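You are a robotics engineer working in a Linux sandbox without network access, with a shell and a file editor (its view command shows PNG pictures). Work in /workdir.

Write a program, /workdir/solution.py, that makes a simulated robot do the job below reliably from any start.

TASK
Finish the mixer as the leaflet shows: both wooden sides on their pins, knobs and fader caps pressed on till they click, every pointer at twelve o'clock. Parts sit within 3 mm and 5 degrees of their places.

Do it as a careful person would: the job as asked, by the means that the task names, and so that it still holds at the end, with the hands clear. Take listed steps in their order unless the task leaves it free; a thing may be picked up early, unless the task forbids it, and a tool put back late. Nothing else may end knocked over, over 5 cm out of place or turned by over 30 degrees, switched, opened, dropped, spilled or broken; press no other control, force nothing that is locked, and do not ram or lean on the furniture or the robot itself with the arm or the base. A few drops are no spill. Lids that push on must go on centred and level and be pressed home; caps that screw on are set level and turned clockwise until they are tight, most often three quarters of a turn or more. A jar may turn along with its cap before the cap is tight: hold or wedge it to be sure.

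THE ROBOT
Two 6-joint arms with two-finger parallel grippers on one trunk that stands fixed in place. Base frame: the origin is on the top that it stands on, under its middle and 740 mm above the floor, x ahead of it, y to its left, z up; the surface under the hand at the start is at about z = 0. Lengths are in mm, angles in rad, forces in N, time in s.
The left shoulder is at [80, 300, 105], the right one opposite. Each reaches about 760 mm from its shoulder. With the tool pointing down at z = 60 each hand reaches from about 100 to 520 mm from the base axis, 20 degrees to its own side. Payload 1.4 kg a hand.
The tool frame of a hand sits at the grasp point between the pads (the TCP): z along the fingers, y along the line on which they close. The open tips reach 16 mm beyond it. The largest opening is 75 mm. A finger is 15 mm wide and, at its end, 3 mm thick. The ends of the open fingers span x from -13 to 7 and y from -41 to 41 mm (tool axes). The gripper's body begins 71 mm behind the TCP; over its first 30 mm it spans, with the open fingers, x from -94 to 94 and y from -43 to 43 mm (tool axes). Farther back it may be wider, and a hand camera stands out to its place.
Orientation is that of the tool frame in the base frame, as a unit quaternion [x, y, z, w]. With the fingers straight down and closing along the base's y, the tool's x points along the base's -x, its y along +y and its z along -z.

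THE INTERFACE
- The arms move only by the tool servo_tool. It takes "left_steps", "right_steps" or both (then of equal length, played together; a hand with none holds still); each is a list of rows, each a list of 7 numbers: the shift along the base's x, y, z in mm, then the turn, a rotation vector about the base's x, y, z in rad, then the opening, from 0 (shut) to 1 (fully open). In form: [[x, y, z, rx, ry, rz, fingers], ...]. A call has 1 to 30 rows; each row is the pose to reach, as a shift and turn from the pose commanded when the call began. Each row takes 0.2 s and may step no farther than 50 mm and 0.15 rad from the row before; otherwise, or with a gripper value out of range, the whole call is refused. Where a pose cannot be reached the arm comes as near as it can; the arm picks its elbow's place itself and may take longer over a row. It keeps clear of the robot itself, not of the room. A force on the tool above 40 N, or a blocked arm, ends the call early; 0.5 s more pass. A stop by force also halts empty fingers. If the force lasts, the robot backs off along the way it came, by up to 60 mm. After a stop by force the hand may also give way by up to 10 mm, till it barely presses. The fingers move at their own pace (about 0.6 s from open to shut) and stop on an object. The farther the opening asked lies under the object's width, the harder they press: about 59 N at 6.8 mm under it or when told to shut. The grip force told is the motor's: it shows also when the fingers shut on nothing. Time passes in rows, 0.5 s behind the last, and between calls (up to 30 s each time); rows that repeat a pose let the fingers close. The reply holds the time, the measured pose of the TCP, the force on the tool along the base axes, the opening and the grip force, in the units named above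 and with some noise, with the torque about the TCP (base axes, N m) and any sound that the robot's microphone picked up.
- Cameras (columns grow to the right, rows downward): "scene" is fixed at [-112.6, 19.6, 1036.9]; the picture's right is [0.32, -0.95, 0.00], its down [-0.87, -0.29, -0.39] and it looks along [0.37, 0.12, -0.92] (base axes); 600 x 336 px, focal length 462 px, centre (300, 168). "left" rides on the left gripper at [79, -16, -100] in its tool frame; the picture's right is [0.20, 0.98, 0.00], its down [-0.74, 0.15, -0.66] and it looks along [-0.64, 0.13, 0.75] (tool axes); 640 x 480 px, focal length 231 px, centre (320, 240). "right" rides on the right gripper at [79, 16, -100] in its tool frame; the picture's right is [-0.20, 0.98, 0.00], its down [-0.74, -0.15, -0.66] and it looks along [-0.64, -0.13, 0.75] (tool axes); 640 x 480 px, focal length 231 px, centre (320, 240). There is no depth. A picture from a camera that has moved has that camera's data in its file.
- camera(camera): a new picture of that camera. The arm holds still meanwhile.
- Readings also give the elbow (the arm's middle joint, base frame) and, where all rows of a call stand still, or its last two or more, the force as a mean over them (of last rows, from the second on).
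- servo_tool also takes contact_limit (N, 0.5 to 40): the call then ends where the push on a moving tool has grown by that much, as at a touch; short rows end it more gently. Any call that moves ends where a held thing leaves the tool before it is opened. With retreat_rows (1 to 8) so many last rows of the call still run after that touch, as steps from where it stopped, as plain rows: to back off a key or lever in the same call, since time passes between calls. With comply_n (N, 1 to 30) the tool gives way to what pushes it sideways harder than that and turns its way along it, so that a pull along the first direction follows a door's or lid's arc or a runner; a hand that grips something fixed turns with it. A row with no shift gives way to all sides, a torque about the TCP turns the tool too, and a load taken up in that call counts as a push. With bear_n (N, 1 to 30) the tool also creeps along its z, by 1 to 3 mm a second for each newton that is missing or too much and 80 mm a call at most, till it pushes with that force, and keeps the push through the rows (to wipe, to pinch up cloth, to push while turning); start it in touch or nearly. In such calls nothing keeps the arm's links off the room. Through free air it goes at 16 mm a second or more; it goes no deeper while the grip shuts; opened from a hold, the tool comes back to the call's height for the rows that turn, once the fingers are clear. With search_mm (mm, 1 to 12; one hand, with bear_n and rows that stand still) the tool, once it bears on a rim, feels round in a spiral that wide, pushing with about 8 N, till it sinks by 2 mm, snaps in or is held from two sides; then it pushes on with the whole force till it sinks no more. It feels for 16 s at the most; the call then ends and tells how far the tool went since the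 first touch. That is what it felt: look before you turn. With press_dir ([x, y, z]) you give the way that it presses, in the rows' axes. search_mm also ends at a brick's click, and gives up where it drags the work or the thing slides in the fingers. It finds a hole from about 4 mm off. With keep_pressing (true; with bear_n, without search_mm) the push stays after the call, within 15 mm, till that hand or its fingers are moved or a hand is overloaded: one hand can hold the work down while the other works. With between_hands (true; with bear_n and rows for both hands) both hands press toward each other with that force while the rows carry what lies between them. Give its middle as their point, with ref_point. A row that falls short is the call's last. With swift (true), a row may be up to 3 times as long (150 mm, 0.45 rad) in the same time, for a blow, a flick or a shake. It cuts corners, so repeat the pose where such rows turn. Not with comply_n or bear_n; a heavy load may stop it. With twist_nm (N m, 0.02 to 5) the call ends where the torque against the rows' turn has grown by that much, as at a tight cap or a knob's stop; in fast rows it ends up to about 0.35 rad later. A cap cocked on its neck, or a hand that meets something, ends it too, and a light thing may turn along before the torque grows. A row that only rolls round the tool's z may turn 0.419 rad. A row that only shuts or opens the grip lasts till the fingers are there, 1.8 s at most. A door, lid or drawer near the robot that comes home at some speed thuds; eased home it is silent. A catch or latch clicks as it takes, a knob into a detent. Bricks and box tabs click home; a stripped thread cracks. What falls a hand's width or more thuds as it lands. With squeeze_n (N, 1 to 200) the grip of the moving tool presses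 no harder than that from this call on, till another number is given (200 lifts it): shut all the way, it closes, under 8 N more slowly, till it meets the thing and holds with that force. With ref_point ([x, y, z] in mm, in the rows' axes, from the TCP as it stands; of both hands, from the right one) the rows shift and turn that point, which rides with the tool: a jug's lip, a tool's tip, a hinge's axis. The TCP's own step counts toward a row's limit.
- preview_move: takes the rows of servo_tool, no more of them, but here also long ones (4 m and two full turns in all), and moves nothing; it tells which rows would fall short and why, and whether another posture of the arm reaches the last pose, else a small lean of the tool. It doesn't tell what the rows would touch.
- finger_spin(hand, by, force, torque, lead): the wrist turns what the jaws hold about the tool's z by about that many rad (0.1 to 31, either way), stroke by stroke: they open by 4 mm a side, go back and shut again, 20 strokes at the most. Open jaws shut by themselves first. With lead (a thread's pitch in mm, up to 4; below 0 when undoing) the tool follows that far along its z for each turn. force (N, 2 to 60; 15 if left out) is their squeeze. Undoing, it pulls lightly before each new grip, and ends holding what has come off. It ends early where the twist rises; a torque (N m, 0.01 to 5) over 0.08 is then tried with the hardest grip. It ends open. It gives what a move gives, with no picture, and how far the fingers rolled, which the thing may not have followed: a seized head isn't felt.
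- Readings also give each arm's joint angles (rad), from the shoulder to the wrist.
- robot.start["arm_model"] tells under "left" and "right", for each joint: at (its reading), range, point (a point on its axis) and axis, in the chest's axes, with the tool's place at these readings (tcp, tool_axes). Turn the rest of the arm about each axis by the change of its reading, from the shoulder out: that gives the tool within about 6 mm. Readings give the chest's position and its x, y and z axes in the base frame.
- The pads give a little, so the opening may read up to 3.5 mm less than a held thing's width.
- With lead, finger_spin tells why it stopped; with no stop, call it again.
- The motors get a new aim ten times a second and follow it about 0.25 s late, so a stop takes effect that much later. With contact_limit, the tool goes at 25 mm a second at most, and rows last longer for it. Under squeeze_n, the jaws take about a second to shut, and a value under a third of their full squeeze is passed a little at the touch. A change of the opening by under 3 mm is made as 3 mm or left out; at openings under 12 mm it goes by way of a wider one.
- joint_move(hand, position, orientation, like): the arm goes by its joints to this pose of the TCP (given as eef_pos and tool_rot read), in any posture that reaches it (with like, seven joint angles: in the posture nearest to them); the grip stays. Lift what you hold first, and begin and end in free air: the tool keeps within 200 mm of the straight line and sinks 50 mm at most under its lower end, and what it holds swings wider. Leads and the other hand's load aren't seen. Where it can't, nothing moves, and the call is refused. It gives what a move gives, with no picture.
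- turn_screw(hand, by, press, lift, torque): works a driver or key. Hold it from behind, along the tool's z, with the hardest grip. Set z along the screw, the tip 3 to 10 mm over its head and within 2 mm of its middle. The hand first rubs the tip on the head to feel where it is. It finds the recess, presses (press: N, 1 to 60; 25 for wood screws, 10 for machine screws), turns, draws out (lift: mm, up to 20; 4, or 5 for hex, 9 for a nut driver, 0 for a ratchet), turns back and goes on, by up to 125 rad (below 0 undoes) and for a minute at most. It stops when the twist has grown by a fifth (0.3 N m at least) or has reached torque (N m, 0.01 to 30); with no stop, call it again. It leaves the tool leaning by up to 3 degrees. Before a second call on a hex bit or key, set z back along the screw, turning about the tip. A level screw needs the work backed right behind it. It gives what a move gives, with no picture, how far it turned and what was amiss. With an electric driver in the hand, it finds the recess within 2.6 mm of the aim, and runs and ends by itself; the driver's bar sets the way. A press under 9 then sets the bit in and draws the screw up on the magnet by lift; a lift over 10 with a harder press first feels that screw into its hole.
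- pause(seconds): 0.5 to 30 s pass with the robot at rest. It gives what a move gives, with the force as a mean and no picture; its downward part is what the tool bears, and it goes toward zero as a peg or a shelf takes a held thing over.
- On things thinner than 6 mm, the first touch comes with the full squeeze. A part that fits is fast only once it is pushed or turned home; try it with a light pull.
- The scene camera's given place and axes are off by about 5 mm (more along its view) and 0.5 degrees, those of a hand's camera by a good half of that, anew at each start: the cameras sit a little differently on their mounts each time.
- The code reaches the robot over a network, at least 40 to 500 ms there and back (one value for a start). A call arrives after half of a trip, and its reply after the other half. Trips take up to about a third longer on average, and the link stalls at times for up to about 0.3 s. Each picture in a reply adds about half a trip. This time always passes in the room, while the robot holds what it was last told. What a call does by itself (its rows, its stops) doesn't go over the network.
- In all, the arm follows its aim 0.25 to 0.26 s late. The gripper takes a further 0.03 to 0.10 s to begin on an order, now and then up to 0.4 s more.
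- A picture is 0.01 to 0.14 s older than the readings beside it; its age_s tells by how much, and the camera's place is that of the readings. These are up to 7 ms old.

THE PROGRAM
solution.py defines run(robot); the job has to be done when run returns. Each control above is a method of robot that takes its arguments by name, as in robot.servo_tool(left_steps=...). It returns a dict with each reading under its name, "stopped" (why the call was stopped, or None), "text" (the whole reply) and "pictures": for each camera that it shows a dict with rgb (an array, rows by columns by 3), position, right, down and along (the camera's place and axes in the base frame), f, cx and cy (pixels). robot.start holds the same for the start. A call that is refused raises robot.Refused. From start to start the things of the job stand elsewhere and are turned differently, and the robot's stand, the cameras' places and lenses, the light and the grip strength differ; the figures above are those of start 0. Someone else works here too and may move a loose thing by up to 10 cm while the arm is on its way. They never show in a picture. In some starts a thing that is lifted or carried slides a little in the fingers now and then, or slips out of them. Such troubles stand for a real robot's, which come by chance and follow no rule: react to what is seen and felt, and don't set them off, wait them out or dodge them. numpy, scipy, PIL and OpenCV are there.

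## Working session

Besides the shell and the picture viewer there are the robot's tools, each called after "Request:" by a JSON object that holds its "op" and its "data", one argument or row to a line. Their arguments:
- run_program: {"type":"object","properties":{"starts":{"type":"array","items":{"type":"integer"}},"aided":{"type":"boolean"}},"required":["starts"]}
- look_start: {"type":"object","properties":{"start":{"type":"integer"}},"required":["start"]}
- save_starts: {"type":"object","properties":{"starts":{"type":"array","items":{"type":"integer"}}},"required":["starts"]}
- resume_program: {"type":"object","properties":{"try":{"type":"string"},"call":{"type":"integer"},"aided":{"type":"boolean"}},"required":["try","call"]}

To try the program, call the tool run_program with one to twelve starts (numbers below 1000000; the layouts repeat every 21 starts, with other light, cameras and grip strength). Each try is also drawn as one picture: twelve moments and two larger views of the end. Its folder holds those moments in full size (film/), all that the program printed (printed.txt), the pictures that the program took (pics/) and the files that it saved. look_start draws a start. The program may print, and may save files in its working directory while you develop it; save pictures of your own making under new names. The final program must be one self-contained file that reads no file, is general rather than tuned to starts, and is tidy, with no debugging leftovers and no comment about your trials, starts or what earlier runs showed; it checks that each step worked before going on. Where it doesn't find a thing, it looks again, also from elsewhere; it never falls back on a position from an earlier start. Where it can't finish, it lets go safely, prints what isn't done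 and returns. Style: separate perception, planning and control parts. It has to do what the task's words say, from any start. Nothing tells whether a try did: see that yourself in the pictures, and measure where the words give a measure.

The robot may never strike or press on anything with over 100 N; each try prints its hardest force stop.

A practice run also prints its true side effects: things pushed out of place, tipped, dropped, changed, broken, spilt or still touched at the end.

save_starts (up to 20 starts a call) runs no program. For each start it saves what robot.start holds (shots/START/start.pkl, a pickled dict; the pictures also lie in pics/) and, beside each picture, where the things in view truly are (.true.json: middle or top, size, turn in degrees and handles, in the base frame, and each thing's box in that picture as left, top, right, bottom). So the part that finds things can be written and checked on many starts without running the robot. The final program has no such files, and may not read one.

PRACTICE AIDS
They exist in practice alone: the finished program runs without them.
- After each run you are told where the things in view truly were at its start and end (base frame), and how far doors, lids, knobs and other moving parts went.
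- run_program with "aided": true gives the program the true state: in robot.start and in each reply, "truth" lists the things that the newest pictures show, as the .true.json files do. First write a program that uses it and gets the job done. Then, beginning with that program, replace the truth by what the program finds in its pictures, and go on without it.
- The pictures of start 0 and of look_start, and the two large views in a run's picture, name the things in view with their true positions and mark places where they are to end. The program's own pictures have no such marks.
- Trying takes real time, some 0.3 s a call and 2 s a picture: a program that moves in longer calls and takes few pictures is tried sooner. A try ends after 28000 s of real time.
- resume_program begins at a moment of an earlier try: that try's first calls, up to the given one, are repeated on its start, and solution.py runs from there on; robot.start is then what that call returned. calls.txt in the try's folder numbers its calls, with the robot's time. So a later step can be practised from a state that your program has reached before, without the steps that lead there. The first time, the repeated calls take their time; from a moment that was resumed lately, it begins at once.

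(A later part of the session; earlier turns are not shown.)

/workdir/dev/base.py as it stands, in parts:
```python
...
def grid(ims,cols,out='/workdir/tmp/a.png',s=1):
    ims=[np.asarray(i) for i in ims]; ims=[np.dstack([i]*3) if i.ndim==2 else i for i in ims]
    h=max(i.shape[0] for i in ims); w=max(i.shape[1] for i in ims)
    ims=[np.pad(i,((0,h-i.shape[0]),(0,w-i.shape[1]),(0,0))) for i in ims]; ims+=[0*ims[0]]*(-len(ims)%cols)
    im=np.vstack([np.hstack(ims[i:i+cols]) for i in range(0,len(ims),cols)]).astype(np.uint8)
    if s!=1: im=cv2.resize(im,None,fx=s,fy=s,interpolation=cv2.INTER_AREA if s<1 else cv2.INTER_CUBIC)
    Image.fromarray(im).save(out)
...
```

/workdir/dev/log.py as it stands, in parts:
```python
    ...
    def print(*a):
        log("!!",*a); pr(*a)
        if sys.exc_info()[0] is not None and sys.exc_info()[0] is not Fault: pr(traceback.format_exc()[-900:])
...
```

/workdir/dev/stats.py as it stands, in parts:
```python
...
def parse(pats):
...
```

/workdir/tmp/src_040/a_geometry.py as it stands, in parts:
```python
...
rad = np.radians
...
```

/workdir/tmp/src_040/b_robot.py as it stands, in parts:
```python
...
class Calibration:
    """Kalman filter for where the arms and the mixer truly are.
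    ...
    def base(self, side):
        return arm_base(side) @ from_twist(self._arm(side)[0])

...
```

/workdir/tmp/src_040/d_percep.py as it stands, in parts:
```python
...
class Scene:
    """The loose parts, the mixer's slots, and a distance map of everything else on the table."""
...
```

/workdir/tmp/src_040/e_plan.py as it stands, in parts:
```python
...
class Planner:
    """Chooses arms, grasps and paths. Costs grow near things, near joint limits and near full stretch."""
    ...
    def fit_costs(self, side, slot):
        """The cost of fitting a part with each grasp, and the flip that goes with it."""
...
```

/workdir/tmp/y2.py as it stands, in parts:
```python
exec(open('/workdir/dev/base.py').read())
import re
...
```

Request:
{"op": "run_program", "data": {
  "starts": [108,109,110,111,112,113,114,115,116,117,118,119]
}}

```text
start 108: the program ran to its end; ended at 1084 s after 452 calls; force stops 0; side effects: none; picture: runs/040_start108/film.png
truly, at the start (base frame, mm): mixer middle [256.0, 265.0, 31.0], turned -93.0 degrees; walnut side panel middle [408.0, 624.0, 27.0], turned 93.0 degrees; walnut side panel middle [183.0, 15.0, 27.0], turned 13.0 degrees; red mixer knob middle [317.0, 466.0, 9.0], turned -151.0 degrees; red mixer knob middle [391.0, 24.0, 9.0], turned -118.0 degrees; red mixer knob middle [307.0, 507.0, 9.0], turned -64.0 degrees; red mixer knob middle [239.0, 59.0, 9.0], turned 152.0 degrees; blue mixer knob middle [406.0, 557.0, 9.0], turned -139.0 degrees; blue mixer knob middle [381.0, 85.0, 9.0], turned -67.0 degrees; blue mixer knob middle [225.0, -109.0, 9.0], turned 180.0 degrees; blue mixer knob middle [478.0, 526.0, 9.0], turned -11.0 degrees; yellow mixer knob middle [297.0, 61.0, 9.0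], turned -66.0 degrees; white fader cap middle [99.0, 550.0, 7.0], turned 67.0 degrees; white fader cap middle [346.0, -29.0, 7.0], turned 134.0 degrees; white fader cap middle [250.0, 526.0, 7.0], turned -91.0 degrees; white fader cap middle [448.0, 264.0, 7.0], turned -69.0 degrees
truly, at the end (base frame, mm): mixer middle [256.0, 265.0, 31.0], turned -93.0 degrees; walnut side panel middle [250.0, 151.0, 33.0], turned 87.0 degrees; walnut side panel middle [262.0, 379.0, 33.0], turned 87.0 degrees; red mixer knob middle [322.0, 223.0, 59.0], turned -94.0 degrees; red mixer knob middle [324.0, 263.0, 59.0], turned -91.0 degrees; red mixer knob middle [329.0, 343.0, 59.0], turned -92.0 degrees; red mixer knob middle [326.0, 303.0, 59.0], turned -92.0 degrees; blue mixer knob middle [282.0, 265.0, 59.0], turned -94.0 degrees; blue mixer knob middle [280.0, 225.0, 59.0], turned -92.0 degrees; blue mixer knob middle [287.0, 345.0, 59.0], turned -93.0 degrees; blue mixer knob middle [285.0, 305.0, 59.0], turned -93.0 degrees; yellow mixer knob middle [299.0, 182.0, 59.0], turned -93.0 degrees; white fader cap middle [204.0, 309.0, 57.0], turned 87.0 degrees; white fader cap middle [217.0, 269.0, 57.0], turned 87.0 degrees; white fader cap middle [193.0, 230.0, 57.0], turned -94.0 degrees; white fader cap middle [231.0, 348.0, 57.0], turned 87.0 degrees
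red knob: it is not where it was seen
The mixer is finished.

start 109: the program ran to its end; ended at 2069 s after 771 calls; force stops 0; side effects: none; picture: runs/040_start109/film.png
truly, at the start (base frame, mm): mixer middle [279.0, 365.0, 31.0], turned -1.0 degrees; walnut side panel middle [101.0, 569.0, 27.0], turned -4.0 degrees; walnut side panel middle [435.0, 64.0, 27.0], turned 100.0 degrees; red mixer knob middle [209.0, 621.0, 9.0], turned -142.0 degrees; red mixer knob middle [331.0, 703.0, 9.0], turned 172.0 degrees; blue mixer knob middle [231.0, 510.0, 9.0], turned -91.0 degrees; blue mixer knob middle [473.0, 163.0, 9.0], turned 163.0 degrees; blue mixer knob middle [252.0, 1.0, 9.0], turned 100.0 degrees; blue mixer knob middle [345.0, 630.0, 9.0], turned -78.0 degrees; white fader cap middle [153.0, 534.0, 7.0], turned -99.0 degrees; white fader cap middle [380.0, 131.0, 7.0], turned -92.0 degrees; white fader cap middle [272.0, 515.0, 7.0], turned -99.0 degrees; white fader cap middle [434.0, 201.0, 7.0], turned -170.0 degrees; green fader cap middle [391.0, 565.0, 7.0], turned 95.0 degrees; modular synthesiser middle [419.0, -370.0, 72.0], turned -90.0 degrees; red patch lead middle [293.0, -126.0, 2.0]
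truly, at the end (base frame, mm): mixer middle [240.0, 295.0, 31.0], turned 0.0 degrees; walnut side panel middle [353.0, 294.0, 33.0], turned 180.0 degrees; walnut side panel middle [435.0, 64.0, 27.0], turned 100.0 degrees; red mixer knob middle [198.0, 363.0, 59.0], turned 0.0 degrees; red mixer knob middle [238.0, 363.0, 59.0], turned 1.0 degrees; red mixer knob middle [158.0, 363.0, 59.0], turned -1.0 degrees; blue mixer knob middle [198.0, 321.0, 59.0], turned 0.0 degrees; blue mixer knob middle [238.0, 321.0, 59.0], turned -1.0 degrees; blue mixer knob middle [158.0, 321.0, 59.0], turned -1.0 degrees; white fader cap middle [158.0, 265.0, 57.0], turned 179.0 degrees; white fader cap middle [278.0, 233.0, 57.0], turned 179.0 degrees; white fader cap middle [198.0, 240.0, 57.0], turned -1.0 degrees; white fader cap middle [238.0, 255.0, 57.0], turned 0.0 degrees; modular synthesiser middle [419.0, -370.0, 72.0], turned -90.0 degrees; band t-shirt middle [317.0, 863.0, 30.0], its own corners (two of the hem, then the upper outer ends) [[211.0, 904.0, 3.0], [310.0, 796.0, 1.0], [320.0, 822.0, 1.0], [282.0, 944.0, 1.0]], the middle of its top edge [396.0, 850.0, 4.0], 19% lying open
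walnut side: none can be reached
walnut side: none can be reached
walnut side: none can be reached
walnut side: none can be reached
walnut side: none can be reached
walnut side: none can be reached
walnut side: none can be reached
walnut side: none can be reached
walnut side: none can be reached
walnut side: none can be reached
walnut side: none can be reached
walnut side: none can be reached
walnut side: none can be reached
walnut side: none can be reached
walnut side: none can be reached
walnut side: none can be reached
walnut side: none can be reached
walnut side: none can be reached
walnut side: none can be reached
walnut side: none can be reached
walnut side: none can be reached
walnut side: the arm fell short
walnut side: none can be reached
walnut side: none can be reached
walnut side: none can be reached
walnut side: none can be reached
walnut side: none can be reached
walnut side: none can be reached
walnut side: none can be reached
walnut side: none can be reached
walnut side: none can be reached
walnut side: none can be reached
walnut side: none can be reached
walnut side: none can be reached
walnut side: none can be reached
walnut side: none can be reached
walnut side: none can be reached
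walnut side: none can be reached
walnut side: none can be reached
Not done: a walnut side is not fitted

start 110: the program ran to its end; ended at 1274 s after 501 calls; force stops 0; side effects: none; picture: runs/040_start110/film.png
truly, at the start (base frame, mm): mixer middle [317.0, -17.0, 31.0], turned 175.0 degrees; walnut side panel middle [142.0, 291.0, 27.0], turned 178.0 degrees; walnut side panel middle [264.0, -158.0, 27.0], turned -94.0 degrees; red mixer knob middle [90.0, 75.0, 9.0], turned -45.0 degrees; red mixer knob middle [353.0, -298.0, 9.0], turned -100.0 degrees; red mixer knob middle [308.0, -239.0, 9.0], turned 177.0 degrees; blue mixer knob middle [347.0, 310.0, 9.0], turned 129.0 degrees; blue mixer knob middle [466.0, -219.0, 9.0], turned -85.0 degrees; blue mixer knob middle [13.0, -127.0, 9.0], turned 54.0 degrees; yellow mixer knob middle [389.0, -176.0, 9.0], turned -8.0 degrees; white fader cap middle [118.0, 148.0, 7.0], turned 58.0 degrees; white fader cap middle [373.0, -358.0, 7.0], turned -3.0 degrees; white fader cap middle [379.0, 211.0, 7.0], turned 113.0 degrees; white fader cap middle [416.0, -242.0, 7.0], turned -170.0 degrees; green fader cap middle [391.0, 163.0, 7.0], turned -47.0 degrees; green patch plug middle [405.0, -431.0, 5.0], turned 90.0 degrees
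truly, at the end (base frame, mm): mixer middle [317.0, -17.0, 31.0], turned 175.0 degrees; walnut side panel middle [430.0, -27.0, 33.0], turned 175.0 degrees; walnut side panel middle [203.0, -7.0, 33.0], turned -5.0 degrees; red mixer knob middle [273.0, -81.0, 59.0], turned 175.0 degrees; red mixer knob middle [392.0, -92.0, 59.0], turned 174.0 degrees; red mixer knob middle [313.0, -85.0, 59.0], turned 176.0 degrees; red mixer knob middle [352.0, -89.0, 59.0], turned 174.0 degrees; blue mixer knob middle [277.0, -40.0, 59.0], turned 174.0 degrees; blue mixer knob middle [396.0, -50.0, 59.0], turned 175.0 degrees; blue mixer knob middle [316.0, -43.0, 59.0], turned 175.0 degrees; blue mixer knob middle [356.0, -47.0, 59.0], turned 175.0 degrees; yellow mixer knob middle [233.0, -57.0, 59.0], turned 175.0 degrees; white fader cap middle [285.0, 48.0, 57.0], turned -6.0 degrees; white fader cap middle [322.0, 22.0, 57.0], turned 175.0 degrees; white fader cap middle [364.0, 34.0, 57.0], turned -5.0 degrees; white fader cap middle [401.0, 5.0, 57.0], turned 175.0 degrees
red knob: it is not where it was seen
blue knob: it slipped out of the fingers
While backing off: stopped in row 1 (right hand): the held thing left the tool; the commanded pose is now the measured one
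The mixer is finished.

start 111: the program ran to its end; ended at 943 s after 445 calls; force stops 0; side effects: none; picture: runs/040_start111/film.png
truly, at the start (base frame, mm): mixer middle [288.0, -211.0, 31.0], turned 176.0 degrees; walnut side panel middle [194.0, -60.0, 27.0], turned 80.0 degrees; walnut side panel middle [286.0, -347.0, 27.0], turned -86.0 degrees; red mixer knob middle [215.0, 36.0, 9.0], turned -87.0 degrees; red mixer knob middle [361.0, -582.0, 9.0], turned -1.0 degrees; red mixer knob middle [399.0, 92.0, 9.0], turned -95.0 degrees; red mixer knob middle [246.0, -394.0, 9.0], turned -167.0 degrees; blue mixer knob middle [282.0, 57.0, 9.0], turned -169.0 degrees; blue mixer knob middle [288.0, -448.0, 9.0], turned -68.0 degrees; blue mixer knob middle [121.0, -491.0, 9.0], turned 65.0 degrees; blue mixer knob middle [348.0, -61.0, 9.0], turned 32.0 degrees; yellow mixer knob middle [348.0, -495.0, 9.0], turned 80.0 degrees; white fader cap middle [231.0, 80.0, 7.0], turned -80.0 degrees; white fader cap middle [398.0, -496.0, 7.0], turned -5.0 degrees; white fader cap middle [393.0, -38.0, 7.0], turned -108.0 degrees; white fader cap middle [499.0, -490.0, 7.0], turned -141.0 degrees
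truly, at the end (base frame, mm): mixer middle [288.0, -211.0, 31.0], turned 176.0 degrees; walnut side panel middle [174.0, -203.0, 33.0], turned 176.0 degrees; walnut side panel middle [402.0, -219.0, 33.0], turned -4.0 degrees; red mixer knob middle [325.0, -282.0, 59.0], turned 176.0 degrees; red mixer knob middle [245.0, -276.0, 59.0], turned 177.0 degrees; red mixer knob middle [365.0, -285.0, 59.0], turned 174.0 degrees; red mixer knob middle [285.0, -279.0, 59.0], turned 176.0 degrees; blue mixer knob middle [288.0, -237.0, 59.0], turned 175.0 degrees; blue mixer knob middle [248.0, -234.0, 59.0], turned 176.0 degrees; blue mixer knob middle [368.0, -243.0, 59.0], turned 176.0 degrees; blue mixer knob middle [328.0, -240.0, 59.0], turned 176.0 degrees; yellow mixer knob middle [205.0, -252.0, 59.0], turned 175.0 degrees; white fader cap middle [293.0, -171.0, 57.0], turned -4.0 degrees; white fader cap middle [254.0, -147.0, 57.0], turned 176.0 degrees; white fader cap middle [334.0, -159.0, 57.0], turned -4.0 degrees; white fader cap middle [372.0, -187.0, 57.0], turned 176.0 degrees
The mixer is finished.

start 112: the program ran to its end; ended at 1095 s after 444 calls; force stops 0; side effects: none; picture: runs/040_start112/film.png
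truly, at the start (base frame, mm): mixer middle [276.0, -11.0, 31.0], turned -93.0 degrees; walnut side panel middle [450.0, 153.0, 27.0], turned -10.0 degrees; walnut side panel middle [382.0, -182.0, 27.0], turned -94.0 degrees; red mixer knob middle [283.0, -279.0, 9.0], turned -142.0 degrees; red mixer knob middle [419.0, 284.0, 9.0], turned -162.0 degrees; red mixer knob middle [193.0, -185.0, 9.0], turned 30.0 degrees; blue mixer knob middle [284.0, 320.0, 9.0], turned 124.0 degrees; blue mixer knob middle [340.0, -270.0, 9.0], turned 141.0 degrees; blue mixer knob middle [299.0, -355.0, 9.0], turned -144.0 degrees; blue mixer knob middle [395.0, 189.0, 9.0], turned -86.0 degrees; yellow mixer knob middle [245.0, -235.0, 9.0], turned -10.0 degrees; white fader cap middle [178.0, 233.0, 7.0], turned -22.0 degrees; white fader cap middle [367.0, -326.0, 7.0], turned 150.0 degrees; white fader cap middle [305.0, 148.0, 7.0], turned 58.0 degrees; white fader cap middle [443.0, -241.0, 7.0], turned -49.0 degrees; green fader cap middle [271.0, 232.0, 7.0], turned 125.0 degrees
truly, at the end (base frame, mm): mixer middle [305.0, -20.0, 31.0], turned -94.0 degrees; walnut side panel middle [312.0, 94.0, 33.0], turned 86.0 degrees; walnut side panel middle [297.0, -133.0, 33.0], turned -94.0 degrees; red mixer knob middle [378.0, 58.0, 59.0], turned -92.0 degrees; red mixer knob middle [373.0, -22.0, 59.0], turned -95.0 degrees; red mixer knob middle [376.0, 18.0, 59.0], turned -93.0 degrees; red mixer knob middle [370.0, -62.0, 59.0], turned -93.0 degrees; blue mixer knob middle [334.0, 21.0, 59.0], turned -93.0 degrees; blue mixer knob middle [329.0, -59.0, 59.0], turned -94.0 degrees; blue mixer knob middle [331.0, -19.0, 59.0], turned -95.0 degrees; blue mixer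 knob middle [336.0, 60.0, 59.0], turned -92.0 degrees; yellow mixer knob middle [347.0, -103.0, 59.0], turned -93.0 degrees; white fader cap middle [265.0, -15.0, 57.0], turned 86.0 degrees; white fader cap middle [253.0, 26.0, 57.0], turned -95.0 degrees; white fader cap middle [280.0, 64.0, 57.0], turned -93.0 degrees; white fader cap middle [241.0, -54.0, 57.0], turned 87.0 degrees
The mixer is finished.

start 113: the program ran to its end; ended at 1093 s after 472 calls; force stops 0; side effects: none; picture: runs/040_start113/film.png
truly, at the start (base frame, mm): mixer middle [341.0, -28.0, 31.0], turned -94.0 degrees; walnut side panel middle [267.0, 130.0, 27.0], turned 92.0 degrees; walnut side panel middle [325.0, -183.0, 27.0], turned -89.0 degrees; red mixer knob middle [136.0, 45.0, 9.0], turned 166.0 degrees; red mixer knob middle [412.0, -339.0, 9.0], turned 107.0 degrees; red mixer knob middle [377.0, 214.0, 9.0], turned -25.0 degrees; red mixer knob middle [72.0, -55.0, 9.0], turned -64.0 degrees; blue mixer knob middle [380.0, 271.0, 9.0], turned 19.0 degrees; blue mixer knob middle [429.0, -235.0, 9.0], turned -69.0 degrees; blue mixer knob middle [343.0, -384.0, 9.0], turned -78.0 degrees; blue mixer knob middle [326.0, 243.0, 9.0], turned -165.0 degrees; white fader cap middle [101.0, 153.0, 7.0], turned 126.0 degrees; white fader cap middle [459.0, -323.0, 7.0], turned 86.0 degrees; white fader cap middle [269.0, 184.0, 7.0], turned -115.0 degrees; white fader cap middle [367.0, -328.0, 7.0], turned -7.0 degrees; green fader cap middle [442.0, 141.0, 7.0], turned -134.0 degrees
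truly, at the end (base frame, mm): mixer middle [341.0, -28.0, 31.0], turned -94.0 degrees; walnut side panel middle [350.0, 86.0, 33.0], turned 86.0 degrees; walnut side panel middle [333.0, -142.0, 33.0], turned -94.0 degrees; red mixer knob middle [406.0, -71.0, 59.0], turned -95.0 degrees; red mixer knob middle [409.0, -31.0, 59.0], turned -95.0 degrees; red mixer knob middle [415.0, 49.0, 59.0], turned -93.0 degrees; red mixer knob middle [412.0, 9.0, 59.0], turned -93.0 degrees; blue mixer knob middle [373.0, 52.0, 59.0], turned -93.0 degrees; blue mixer knob middle [365.0, -68.0, 59.0], turned -94.0 degrees; blue mixer knob middle [370.0, 12.0, 59.0], turned -92.0 degrees; blue mixer knob middle [367.0, -28.0, 59.0], turned -95.0 degrees; yellow mixer knob middle [382.0, -111.0, 59.0], turned -93.0 degrees; white fader cap middle [317.0, 56.0, 57.0], turned 86.0 degrees; white fader cap middle [302.0, -23.0, 57.0], turned 85.0 degrees; white fader cap middle [290.0, 18.0, 57.0], turned -94.0 degrees; white fader cap middle [277.0, -62.0, 57.0], turned 85.0 degrees
blue knob: it is not where it was seen
The mixer is finished.

start 114: the program ran to its end; ended at 1018 s after 430 calls; force stops 0; side effects: none; picture: runs/040_start114/film.png
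truly, at the start (base frame, mm): mixer middle [322.0, -409.0, 31.0], turned -89.0 degrees; walnut side panel middle [253.0, -247.0, 27.0], turned -87.0 degrees; walnut side panel middle [243.0, -578.0, 27.0], turned -87.0 degrees; red mixer knob middle [268.0, -703.0, 9.0], turned 135.0 degrees; red mixer knob middle [410.0, -160.0, 9.0], turned -169.0 degrees; red mixer knob middle [92.0, -592.0, 9.0], turned 143.0 degrees; blue mixer knob middle [270.0, -143.0, 9.0], turned 87.0 degrees; blue mixer knob middle [382.0, -643.0, 9.0], turned 120.0 degrees; blue mixer knob middle [135.0, -678.0, 9.0], turned -67.0 degrees; blue mixer knob middle [306.0, -147.0, 9.0], turned -100.0 degrees; yellow mixer knob middle [228.0, -685.0, 9.0], turned -89.0 degrees; white fader cap middle [429.0, -741.0, 7.0], turned -131.0 degrees; white fader cap middle [446.0, -604.0, 7.0], turned -6.0 degrees; green fader cap middle [456.0, -253.0, 7.0], turned -65.0 degrees; band t-shirt middle [317.0, 63.0, 30.0], its own corners (two of the hem, then the upper outer ends) [[211.0, 104.0, 3.0], [310.0, -4.0, 1.0], [320.0, 22.0, 1.0], [282.0, 144.0, 1.0]], the middle of its top edge [396.0, 50.0, 4.0], 19% lying open; mixer leaflet middle [610.0, -498.0, 133.0], turned -95.0 degrees
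truly, at the end (base frame, mm): mixer middle [322.0, -409.0, 31.0], turned -89.0 degrees; walnut side panel middle [319.0, -295.0, 33.0], turned -89.0 degrees; walnut side panel middle [324.0, -523.0, 33.0], turned -89.0 degrees; red mixer knob middle [391.0, -445.0, 59.0], turned -89.0 degrees; red mixer knob middle [389.0, -365.0, 59.0], turned -89.0 degrees; red mixer knob middle [390.0, -405.0, 59.0], turned -89.0 degrees; red mixer knob middle [388.0, -325.0, 59.0], turned -90.0 degrees; blue mixer knob middle [346.0, -326.0, 59.0], turned -88.0 degrees; blue mixer knob middle [348.0, -406.0, 59.0], turned -89.0 degrees; blue mixer knob middle [349.0, -446.0, 59.0], turned -88.0 degrees; blue mixer knob middle [347.0, -366.0, 59.0], turned -89.0 degrees; yellow mixer knob middle [370.0, -488.0, 59.0], turned -89.0 degrees; white fader cap middle [282.0, -408.0, 57.0], turned 92.0 degrees; white fader cap middle [290.0, -327.0, 57.0], turned -88.0 degrees; white fader cap middle [261.0, -448.0, 57.0], turned -88.0 degrees; white fader cap middle [266.0, -368.0, 57.0], turned 91.0 degrees
The mixer is finished.

start 115: the program ran to its end; ended at 1537 s after 574 calls; force stops 0; side effects: none; picture: runs/040_start115/film.png
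truly, at the start (base frame, mm): mixer middle [320.0, -6.0, 31.0], turned -92.0 degrees; walnut side panel middle [153.0, -48.0, 27.0], turned -14.0 degrees; walnut side panel middle [335.0, -173.0, 27.0], turned -99.0 degrees; red mixer knob middle [197.0, 165.0, 9.0], turned 116.0 degrees; red mixer knob middle [351.0, -271.0, 9.0], turned -135.0 degrees; red mixer knob middle [451.0, 213.0, 9.0], turned 40.0 degrees; red mixer knob middle [162.0, -195.0, 9.0], turned -146.0 degrees; blue mixer knob middle [337.0, 165.0, 9.0], turned -69.0 degrees; blue mixer knob middle [410.0, -250.0, 9.0], turned -15.0 degrees; blue mixer knob middle [247.0, -278.0, 9.0], turned -91.0 degrees; blue mixer knob middle [314.0, 201.0, 9.0], turned -87.0 degrees; yellow mixer knob middle [308.0, -243.0, 9.0], turned -35.0 degrees; white fader cap middle [139.0, 236.0, 7.0], turned -28.0 degrees; white fader cap middle [405.0, -373.0, 7.0], turned 168.0 degrees; white fader cap middle [269.0, 155.0, 7.0], turned -96.0 degrees; white fader cap middle [448.0, -245.0, 7.0], turned -22.0 degrees
truly, at the end (base frame, mm): mixer middle [315.0, -2.0, 31.0], turned -94.0 degrees; walnut side panel middle [324.0, 112.0, 33.0], turned 86.0 degrees; walnut side panel middle [307.0, -116.0, 33.0], turned -94.0 degrees; red mixer knob middle [386.0, 35.0, 59.0], turned -94.0 degrees; red mixer knob middle [383.0, -5.0, 59.0], turned -94.0 degrees; red mixer knob middle [380.0, -45.0, 59.0], turned -96.0 degrees; red mixer knob middle [389.0, 75.0, 59.0], turned -94.0 degrees; blue mixer knob middle [341.0, -2.0, 59.0], turned -94.0 degrees; blue mixer knob middle [344.0, 38.0, 59.0], turned -93.0 degrees; blue mixer knob middle [338.0, -42.0, 59.0], turned -94.0 degrees; blue mixer knob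 middle [347.0, 78.0, 59.0], turned -94.0 degrees; yellow mixer knob middle [356.0, -85.0, 59.0], turned -93.0 degrees; white fader cap middle [251.0, -35.0, 57.0], turned -94.0 degrees; white fader cap middle [275.0, 3.0, 57.0], turned -94.0 degrees; white fader cap middle [291.0, 82.0, 57.0], turned 86.0 degrees; white fader cap middle [263.0, 44.0, 57.0], turned -95.0 degrees
red knob: it is not where it was seen
red knob: stopped in row 7 (left hand): the held thing left the tool; the commanded pose is now the measured one
white cap: the arm fell short
green cap: it would not click
The mixer is finished.

start 116: the program ran to its end; ended at 1239 s after 477 calls; force stops 0; side effects: none; picture: runs/040_start116/film.png
truly, at the start (base frame, mm): mixer middle [353.0, -126.0, 31.0], turned -89.0 degrees; walnut side panel middle [146.0, -21.0, 27.0], turned 26.0 degrees; walnut side panel middle [384.0, -419.0, 27.0], turned -94.0 degrees; red mixer knob middle [339.0, 39.0, 9.0], turned 117.0 degrees; red mixer knob middle [476.0, 45.0, 9.0], turned -90.0 degrees; red mixer knob middle [141.0, -255.0, 9.0], turned -174.0 degrees; blue mixer knob middle [367.0, 158.0, 9.0], turned -118.0 degrees; blue mixer knob middle [398.0, -352.0, 9.0], turned -27.0 degrees; blue mixer knob middle [217.0, -361.0, 9.0], turned 88.0 degrees; blue mixer knob middle [415.0, 111.0, 9.0], turned 157.0 degrees; yellow mixer knob middle [285.0, -370.0, 9.0], turned -100.0 degrees; white fader cap middle [236.0, 145.0, 7.0], turned -161.0 degrees; white fader cap middle [479.0, -473.0, 7.0], turned 109.0 degrees; white fader cap middle [300.0, 83.0, 7.0], turned 86.0 degrees; white fader cap middle [482.0, -375.0, 7.0], turned -85.0 degrees; green fader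 cap middle [384.0, 62.0, 7.0], turned -79.0 degrees
truly, at the end (base frame, mm): mixer middle [353.0, -126.0, 31.0], turned -89.0 degrees; walnut side panel middle [355.0, -240.0, 33.0], turned -89.0 degrees; walnut side panel middle [351.0, -12.0, 33.0], turned -89.0 degrees; red mixer knob middle [422.0, -163.0, 59.0], turned -87.0 degrees; red mixer knob middle [421.0, -123.0, 59.0], turned -89.0 degrees; red mixer knob middle [421.0, -83.0, 59.0], turned -88.0 degrees; red mixer knob middle [420.0, -43.0, 59.0], turned -89.0 degrees; blue mixer knob middle [378.0, -44.0, 59.0], turned -86.0 degrees; blue mixer knob middle [379.0, -124.0, 59.0], turned -89.0 degrees; blue mixer knob middle [380.0, -164.0, 59.0], turned -88.0 degrees; blue mixer knob middle [379.0, -84.0, 59.0], turned -88.0 degrees; yellow mixer knob middle [402.0, -205.0, 59.0], turned -88.0 degrees; white fader cap middle [313.0, -125.0, 57.0], turned 91.0 degrees; white fader cap middle [292.0, -165.0, 57.0], turned 91.0 degrees; white fader cap middle [298.0, -85.0, 57.0], turned -89.0 degrees; white fader cap middle [322.0, -45.0, 57.0], turned 91.0 degrees
The mixer is finished.

start 117: the program ran to its end; ended at 1034 s after 468 calls; force stops 0; side effects: none; picture: runs/040_start117/film.png
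truly, at the start (base frame, mm): mixer middle [326.0, -124.0, 31.0], turned -86.0 degrees; walnut side panel middle [295.0, 39.0, 27.0], turned -91.0 degrees; walnut side panel middle [325.0, -283.0, 27.0], turned -89.0 degrees; red mixer knob middle [327.0, -451.0, 9.0], turned -63.0 degrees; red mixer knob middle [342.0, 98.0, 9.0], turned -60.0 degrees; red mixer knob middle [236.0, -407.0, 9.0], turned -171.0 degrees; blue mixer knob middle [397.0, 166.0, 9.0], turned -103.0 degrees; blue mixer knob middle [324.0, -327.0, 9.0], turned -22.0 degrees; blue mixer knob middle [142.0, -460.0, 9.0], turned -155.0 degrees; blue mixer knob middle [337.0, 149.0, 9.0], turned -179.0 degrees; yellow mixer knob middle [265.0, -327.0, 9.0], turned 81.0 degrees; white fader cap middle [133.0, 52.0, 7.0], turned -66.0 degrees; white fader cap middle [386.0, -449.0, 7.0], turned -171.0 degrees; white fader cap middle [195.0, 106.0, 7.0], turned -133.0 degrees; white fader cap middle [446.0, -434.0, 7.0], turned -37.0 degrees; green fader cap middle [426.0, 39.0, 7.0], turned -102.0 degrees
truly, at the end (base frame, mm): mixer middle [326.0, -124.0, 31.0], turned -86.0 degrees; walnut side panel middle [318.0, -10.0, 33.0], turned -86.0 degrees; walnut side panel middle [333.0, -237.0, 33.0], turned -86.0 degrees; red mixer knob middle [394.0, -117.0, 59.0], turned -86.0 degrees; red mixer knob middle [397.0, -157.0, 59.0], turned -86.0 degrees; red mixer knob middle [391.0, -78.0, 59.0], turned -86.0 degrees; red mixer knob middle [389.0, -38.0, 59.0], turned -86.0 degrees; blue mixer knob middle [347.0, -40.0, 59.0], turned -87.0 degrees; blue mixer knob middle [355.0, -160.0, 59.0], turned -85.0 degrees; blue mixer knob middle [349.0, -80.0, 59.0], turned -87.0 degrees;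 blue mixer knob middle [352.0, -120.0, 59.0], turned -87.0 degrees; yellow mixer knob middle [378.0, -201.0, 59.0], turned -86.0 degrees; white fader cap middle [268.0, -86.0, 57.0], turned 94.0 degrees; white fader cap middle [291.0, -44.0, 57.0], turned -86.0 degrees; white fader cap middle [286.0, -125.0, 57.0], turned 94.0 degrees; green fader cap middle [296.0, -206.0, 57.0], turned -87.0 degrees
walnut side: stopped in row 3 (right hand): the held thing left the tool; the commanded pose is now the measured one
white cap: it is not where it was seen
The mixer is finished.

start 118: the program ran to its end; ended at 1057 s after 448 calls; force stops 0; side effects: none; picture: runs/040_start118/film.png
truly, at the start (base frame, mm): mixer middle [281.0, -14.0, 31.0], turned -84.0 degrees; walnut side panel middle [326.0, 150.0, 27.0], turned -88.0 degrees; walnut side panel middle [296.0, -181.0, 27.0], turned -88.0 degrees; red mixer knob middle [198.0, 171.0, 9.0], turned -165.0 degrees; red mixer knob middle [296.0, -292.0, 9.0], turned -104.0 degrees; red mixer knob middle [402.0, 292.0, 9.0], turned -167.0 degrees; red mixer knob middle [88.0, -105.0, 9.0], turned 160.0 degrees; blue mixer knob middle [195.0, 225.0, 9.0], turned 72.0 degrees; blue mixer knob middle [377.0, -222.0, 9.0], turned -49.0 degrees; blue mixer knob middle [245.0, -312.0, 9.0], turned 23.0 degrees; blue mixer knob middle [461.0, 218.0, 9.0], turned -176.0 degrees; yellow mixer knob middle [298.0, -243.0, 9.0], turned -48.0 degrees; white fader cap middle [237.0, 240.0, 7.0], turned 162.0 degrees; white fader cap middle [386.0, -353.0, 7.0], turned 158.0 degrees; white fader cap middle [398.0, 211.0, 7.0], turned 37.0 degrees; white fader cap middle [341.0, -294.0, 7.0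], turned -23.0 degrees
truly, at the end (base frame, mm): mixer middle [281.0, -14.0, 31.0], turned -84.0 degrees; walnut side panel middle [269.0, 100.0, 33.0], turned -84.0 degrees; walnut side panel middle [292.0, -127.0, 33.0], turned -84.0 degrees; red mixer knob middle [340.0, 75.0, 59.0], turned -84.0 degrees; red mixer knob middle [352.0, -45.0, 59.0], turned -84.0 degrees; red mixer knob middle [344.0, 35.0, 59.0], turned -84.0 degrees; red mixer knob middle [348.0, -5.0, 59.0], turned -86.0 degrees; blue mixer knob middle [298.0, 70.0, 59.0], turned -84.0 degrees; blue mixer knob middle [306.0, -9.0, 59.0], turned -84.0 degrees; blue mixer knob middle [302.0, 31.0, 59.0], turned -85.0 degrees; blue mixer knob middle [310.0, -49.0, 59.0], turned -85.0 degrees; yellow mixer knob middle [335.0, -89.0, 59.0], turned -84.0 degrees; white fader cap middle [222.0, 23.0, 57.0], turned -85.0 degrees; white fader cap middle [241.0, -16.0, 57.0], turned -85.0 degrees; white fader cap middle [243.0, 65.0, 57.0], turned -84.0 degrees; white fader cap middle [223.0, -58.0, 57.0], turned 95.0 degrees
white cap: it is not where it was seen
The mixer is finished.

start 119: the program ran to its end; ended at 1120 s after 462 calls; force stops 0; side effects: none; picture: runs/040_start119/film.png
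truly, at the start (base frame, mm): mixer middle [304.0, 61.0, 31.0], turned 2.0 degrees; walnut side panel middle [362.0, 252.0, 27.0], turned 85.0 degrees; walnut side panel middle [325.0, -83.0, 27.0], turned -89.0 degrees; red mixer knob middle [326.0, 202.0, 9.0], turned -68.0 degrees; red mixer knob middle [315.0, -178.0, 9.0], turned 36.0 degrees; red mixer knob middle [337.0, 425.0, 9.0], turned -175.0 degrees; red mixer knob middle [169.0, -159.0, 9.0], turned -127.0 degrees; blue mixer knob middle [165.0, 253.0, 9.0], turned 90.0 degrees; blue mixer knob middle [358.0, -149.0, 9.0], turned -148.0 degrees; blue mixer knob middle [236.0, -264.0, 9.0], turned -177.0 degrees; blue mixer knob middle [336.0, 296.0, 9.0], turned -119.0 degrees; yellow mixer knob middle [305.0, -135.0, 9.0], turned -108.0 degrees; white fader cap middle [279.0, 429.0, 7.0], turned 100.0 degrees; white fader cap middle [428.0, -208.0, 7.0], turned 70.0 degrees; white fader cap middle [335.0, 337.0, 7.0], turned -118.0 degrees; white fader cap middle [471.0, -164.0, 7.0], turned 125.0 degrees
truly, at the end (base frame, mm): mixer middle [304.0, 61.0, 31.0], turned 2.0 degrees; walnut side panel middle [190.0, 57.0, 33.0], turned 2.0 degrees; walnut side panel middle [418.0, 65.0, 33.0], turned -178.0 degrees; red mixer knob middle [340.0, 130.0, 59.0], turned 3.0 degrees; red mixer knob middle [260.0, 127.0, 59.0], turned 2.0 degrees; red mixer knob middle [300.0, 129.0, 59.0], turned 3.0 degrees; red mixer knob middle [220.0, 126.0, 59.0], turned 1.0 degrees; blue mixer knob middle [301.0, 87.0, 59.0], turned 2.0 degrees; blue mixer knob middle [221.0, 84.0, 59.0], turned 1.0 degrees; blue mixer knob middle [261.0, 86.0, 59.0], turned 3.0 degrees; blue mixer knob middle [341.0, 88.0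, 59.0], turned 2.0 degrees; yellow mixer knob middle [382.0, 111.0, 59.0], turned 3.0 degrees; white fader cap middle [264.0, 5.0, 57.0], turned -178.0 degrees; white fader cap middle [303.0, 21.0, 57.0], turned -178.0 degrees; white fader cap middle [344.0, 0.0, 57.0], turned -178.0 degrees; white fader cap middle [223.0, 28.0, 57.0], turned -178.0 degrees
The mixer is finished.
```

```bash
cd /workdir && python3 - <<'EOF'
exec(open('/workdir/dev/base.py').read())
ims=[]
for s in range(108,120):
    f=sorted(glob.glob(f'/workdir/runs/040_start{s}/pics/*.png'),key=lambda f:int(f.split('/')[-1].split('_')[0]))
    im=np.array(Image.open(f[-1]).convert('RGB')); im=np.clip(im*(110/np.median(im[:250])),0,255).astype(np.uint8)[:330]; cv2.putText(im,str(s),(5,25),0,.8,(255,255,0),2); ims.append(im)
grid(ims,3,s=0.8)
EOF
cat > tmp/mc.py <<'EOF'
exec(open('/workdir/dev/base.py').read())
M=[(351,87,-89),(327,20,-90),(321,-134,-89),(256,265,-93),(279,365,-1),(317,-17,175),(288,-211,176),(276,-11,-93),(341,-28,-94),(322,-409,-89),(320,-6,-92),(353,-126,-89),(326,-124,-86),(281,-14,-84),(304,61,2),(317,-157,-86),(261,96,96),(351,17,-91),(323,-22,-89),(348,-128,-85),(206,-20,2)]
rng=np.random.default_rng(0)
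cal=Calibration(); sc=Scene(cal); pl=Planner(sc)
tot=0
for x,y,a in M:
    out=[]
    for k in range(12):
        r=rng.uniform(30,100); t=2*np.pi*k/12
        cal.state[-3:]=x+r*np.cos(t),y+r*np.sin(t),rad(a+rng.uniform(-3,3))
        c=[min(pl.fit_costs(s,sl)[0].min() for s in (1,-1)) for sl in [sc.slots[i] for i in (0,1,2,5,10,11,15)]]
        out.append(max(c)); 
    tot+=np.sum(np.array(out)>40)
    print((x,y,a),np.round(out,0),flush=True)
print(tot/12/21)
EOF
time python3 tmp/mc.py
```

```text
(351, 87, -89) [2. 1. 2. 2. 1. 0. 0. 0. 0. 0. 1. 1.]
(327, 20, -90) [1. 1. 1. 1. 0. 0. 0. 0. 0. 0. 0. 0.]
(321, -134, -89) [1. 1. 1. 1. 0. 0. 0. 0. 0. 0. 1. 1.]
(256, 265, -93) [ 0.  0.  0.  0.  0.  0.  2. inf  1.  0.  0.  0.]
(279, 365, -1) [ 0.  0.  0.  0.  1. 12. inf inf inf inf  0.  0.]
(317, -17, 175) [ 8. inf  1.  0.  3.  1.  1.  1.  1.  1.  4. inf]
(288, -211, 176) [ 1.  1.  1.  0.  1.  6. 40. inf inf  4.  0.  1.]
(276, -11, -93) [0. 0. 0. 0. 0. 0. 0. 0. 0. 0. 0. 0.]
(341, -28, -94) [1. 2. 0. 1. 0. 0. 0. 0. 0. 1. 1. 1.]
(322, -409, -89) [1. 1. 0. 0. 0. 0. 1. 0. 0. 0. 1. 1.]
(320, -6, -92) [0. 1. 1. 0. 0. 0. 0. 0. 0. 1. 1. 1.]
(353, -126, -89) [1. 1. 1. 0. 1. 0. 0. 0. 0. 0. 1. 1.]
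(326, -124, -86) [1. 1. 1. 0. 0. 0. 0. 0. 0. 0. 1. 1.]
(281, -14, -84) [0. 0. 0. 0. 0. 0. 0. 0. 0. 0. 0. 0.]
(304, 61, 2) [6. 2. 1. 1. 0. 1. 1. 1. 1. 3. 5. 6.]
(317, -157, -86) [1. 1. 1. 0. 0. 0. 0. 0. 0. 0. 0. 1.]
(261, 96, 96) [1. 1. 0. 0. 6. 2. 0. 0. 0. 0. 0. 1.]
(351, 17, -91) [1. 1. 1. 1. 0. 0. 0. 0. 0. 1. 0. 1.]
(323, -22, -89) [1. 1. 0. 0. 0. 0. 0. 0. 0. 1. 1. 1.]
(348, -128, -85) [3. 1. 1. 1. 0. 1. 0. 0. 0. 1. 1. 1.]
(206, -20, 2) [ 1.  1.  1.  1. 35. inf inf 36.  2.  0.  1.  1.]
0.04365079365079365
real	1m44.885s
user	1m36.438s
sys	0m8.180s
```

View /workdir/tmp/a.png

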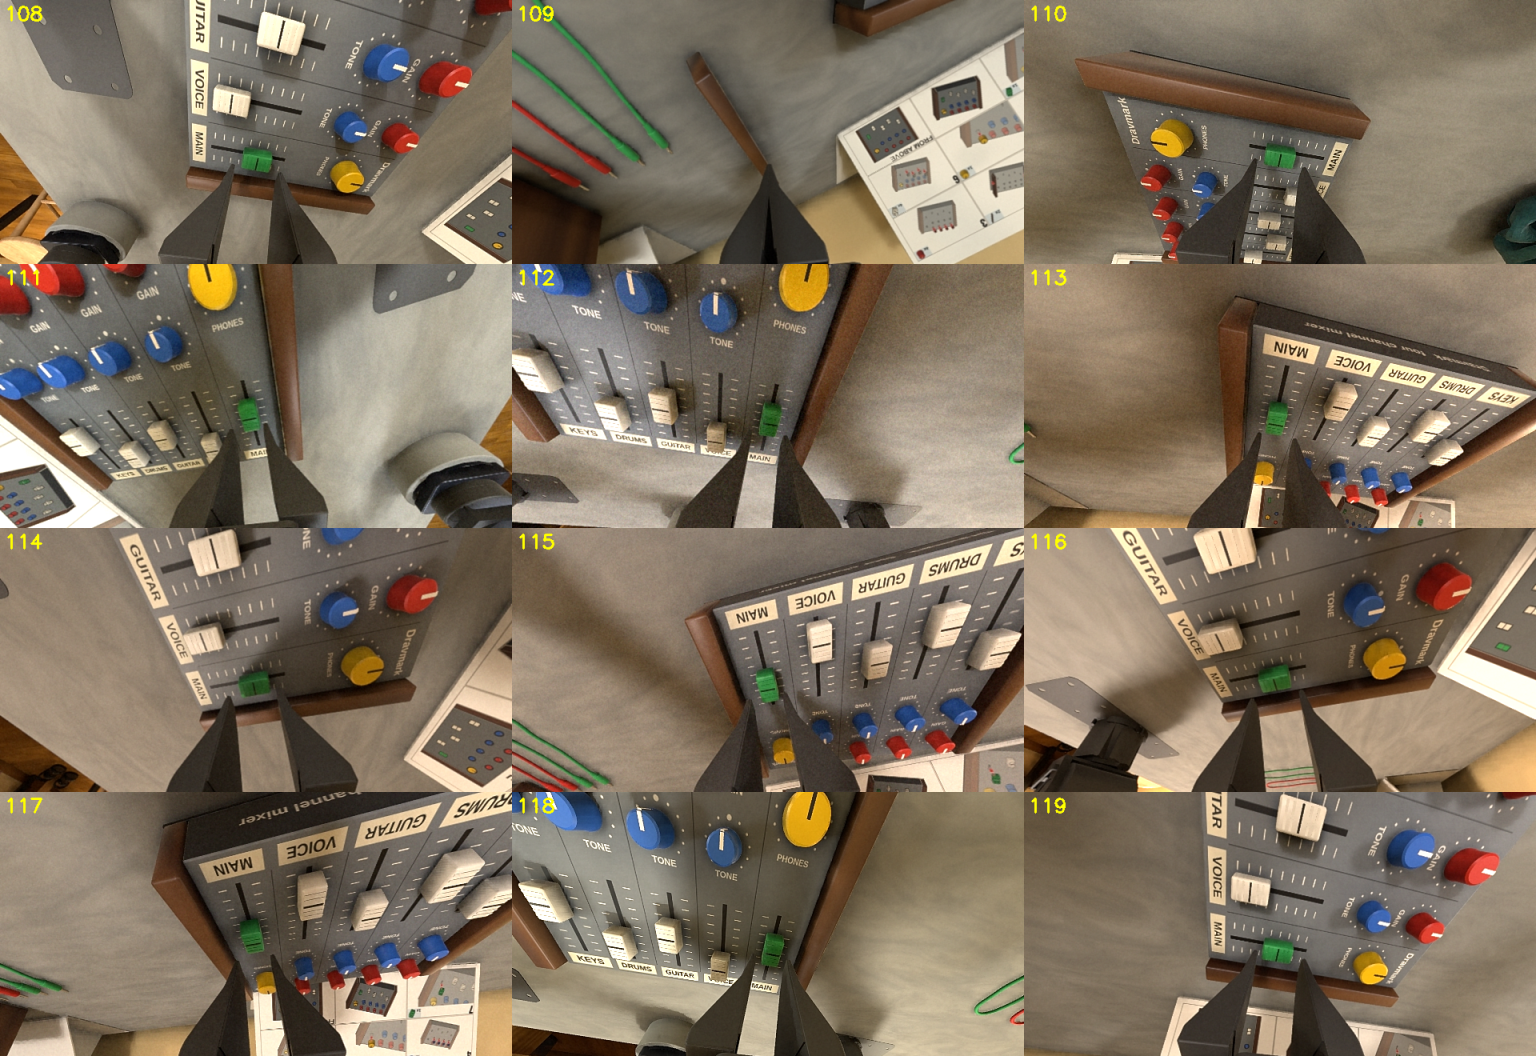

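```bash
cd /workdir && md5sum solution.py tmp/final_040.py && wc -l solution.py && python3 -c "import ast;ast.parse(open('solution.py').read());print('parses')" && grep -nE "open\(|np\.load|imread|imwrite|pickle|truth" solution.py | head
```

```text
f3a4d8d2f7b8e0d46ef4861cd17c4c1d  solution.py
f3a4d8d2f7b8e0d46ef4861cd17c4c1d  tmp/final_040.py
2069 solution.py
parses
```

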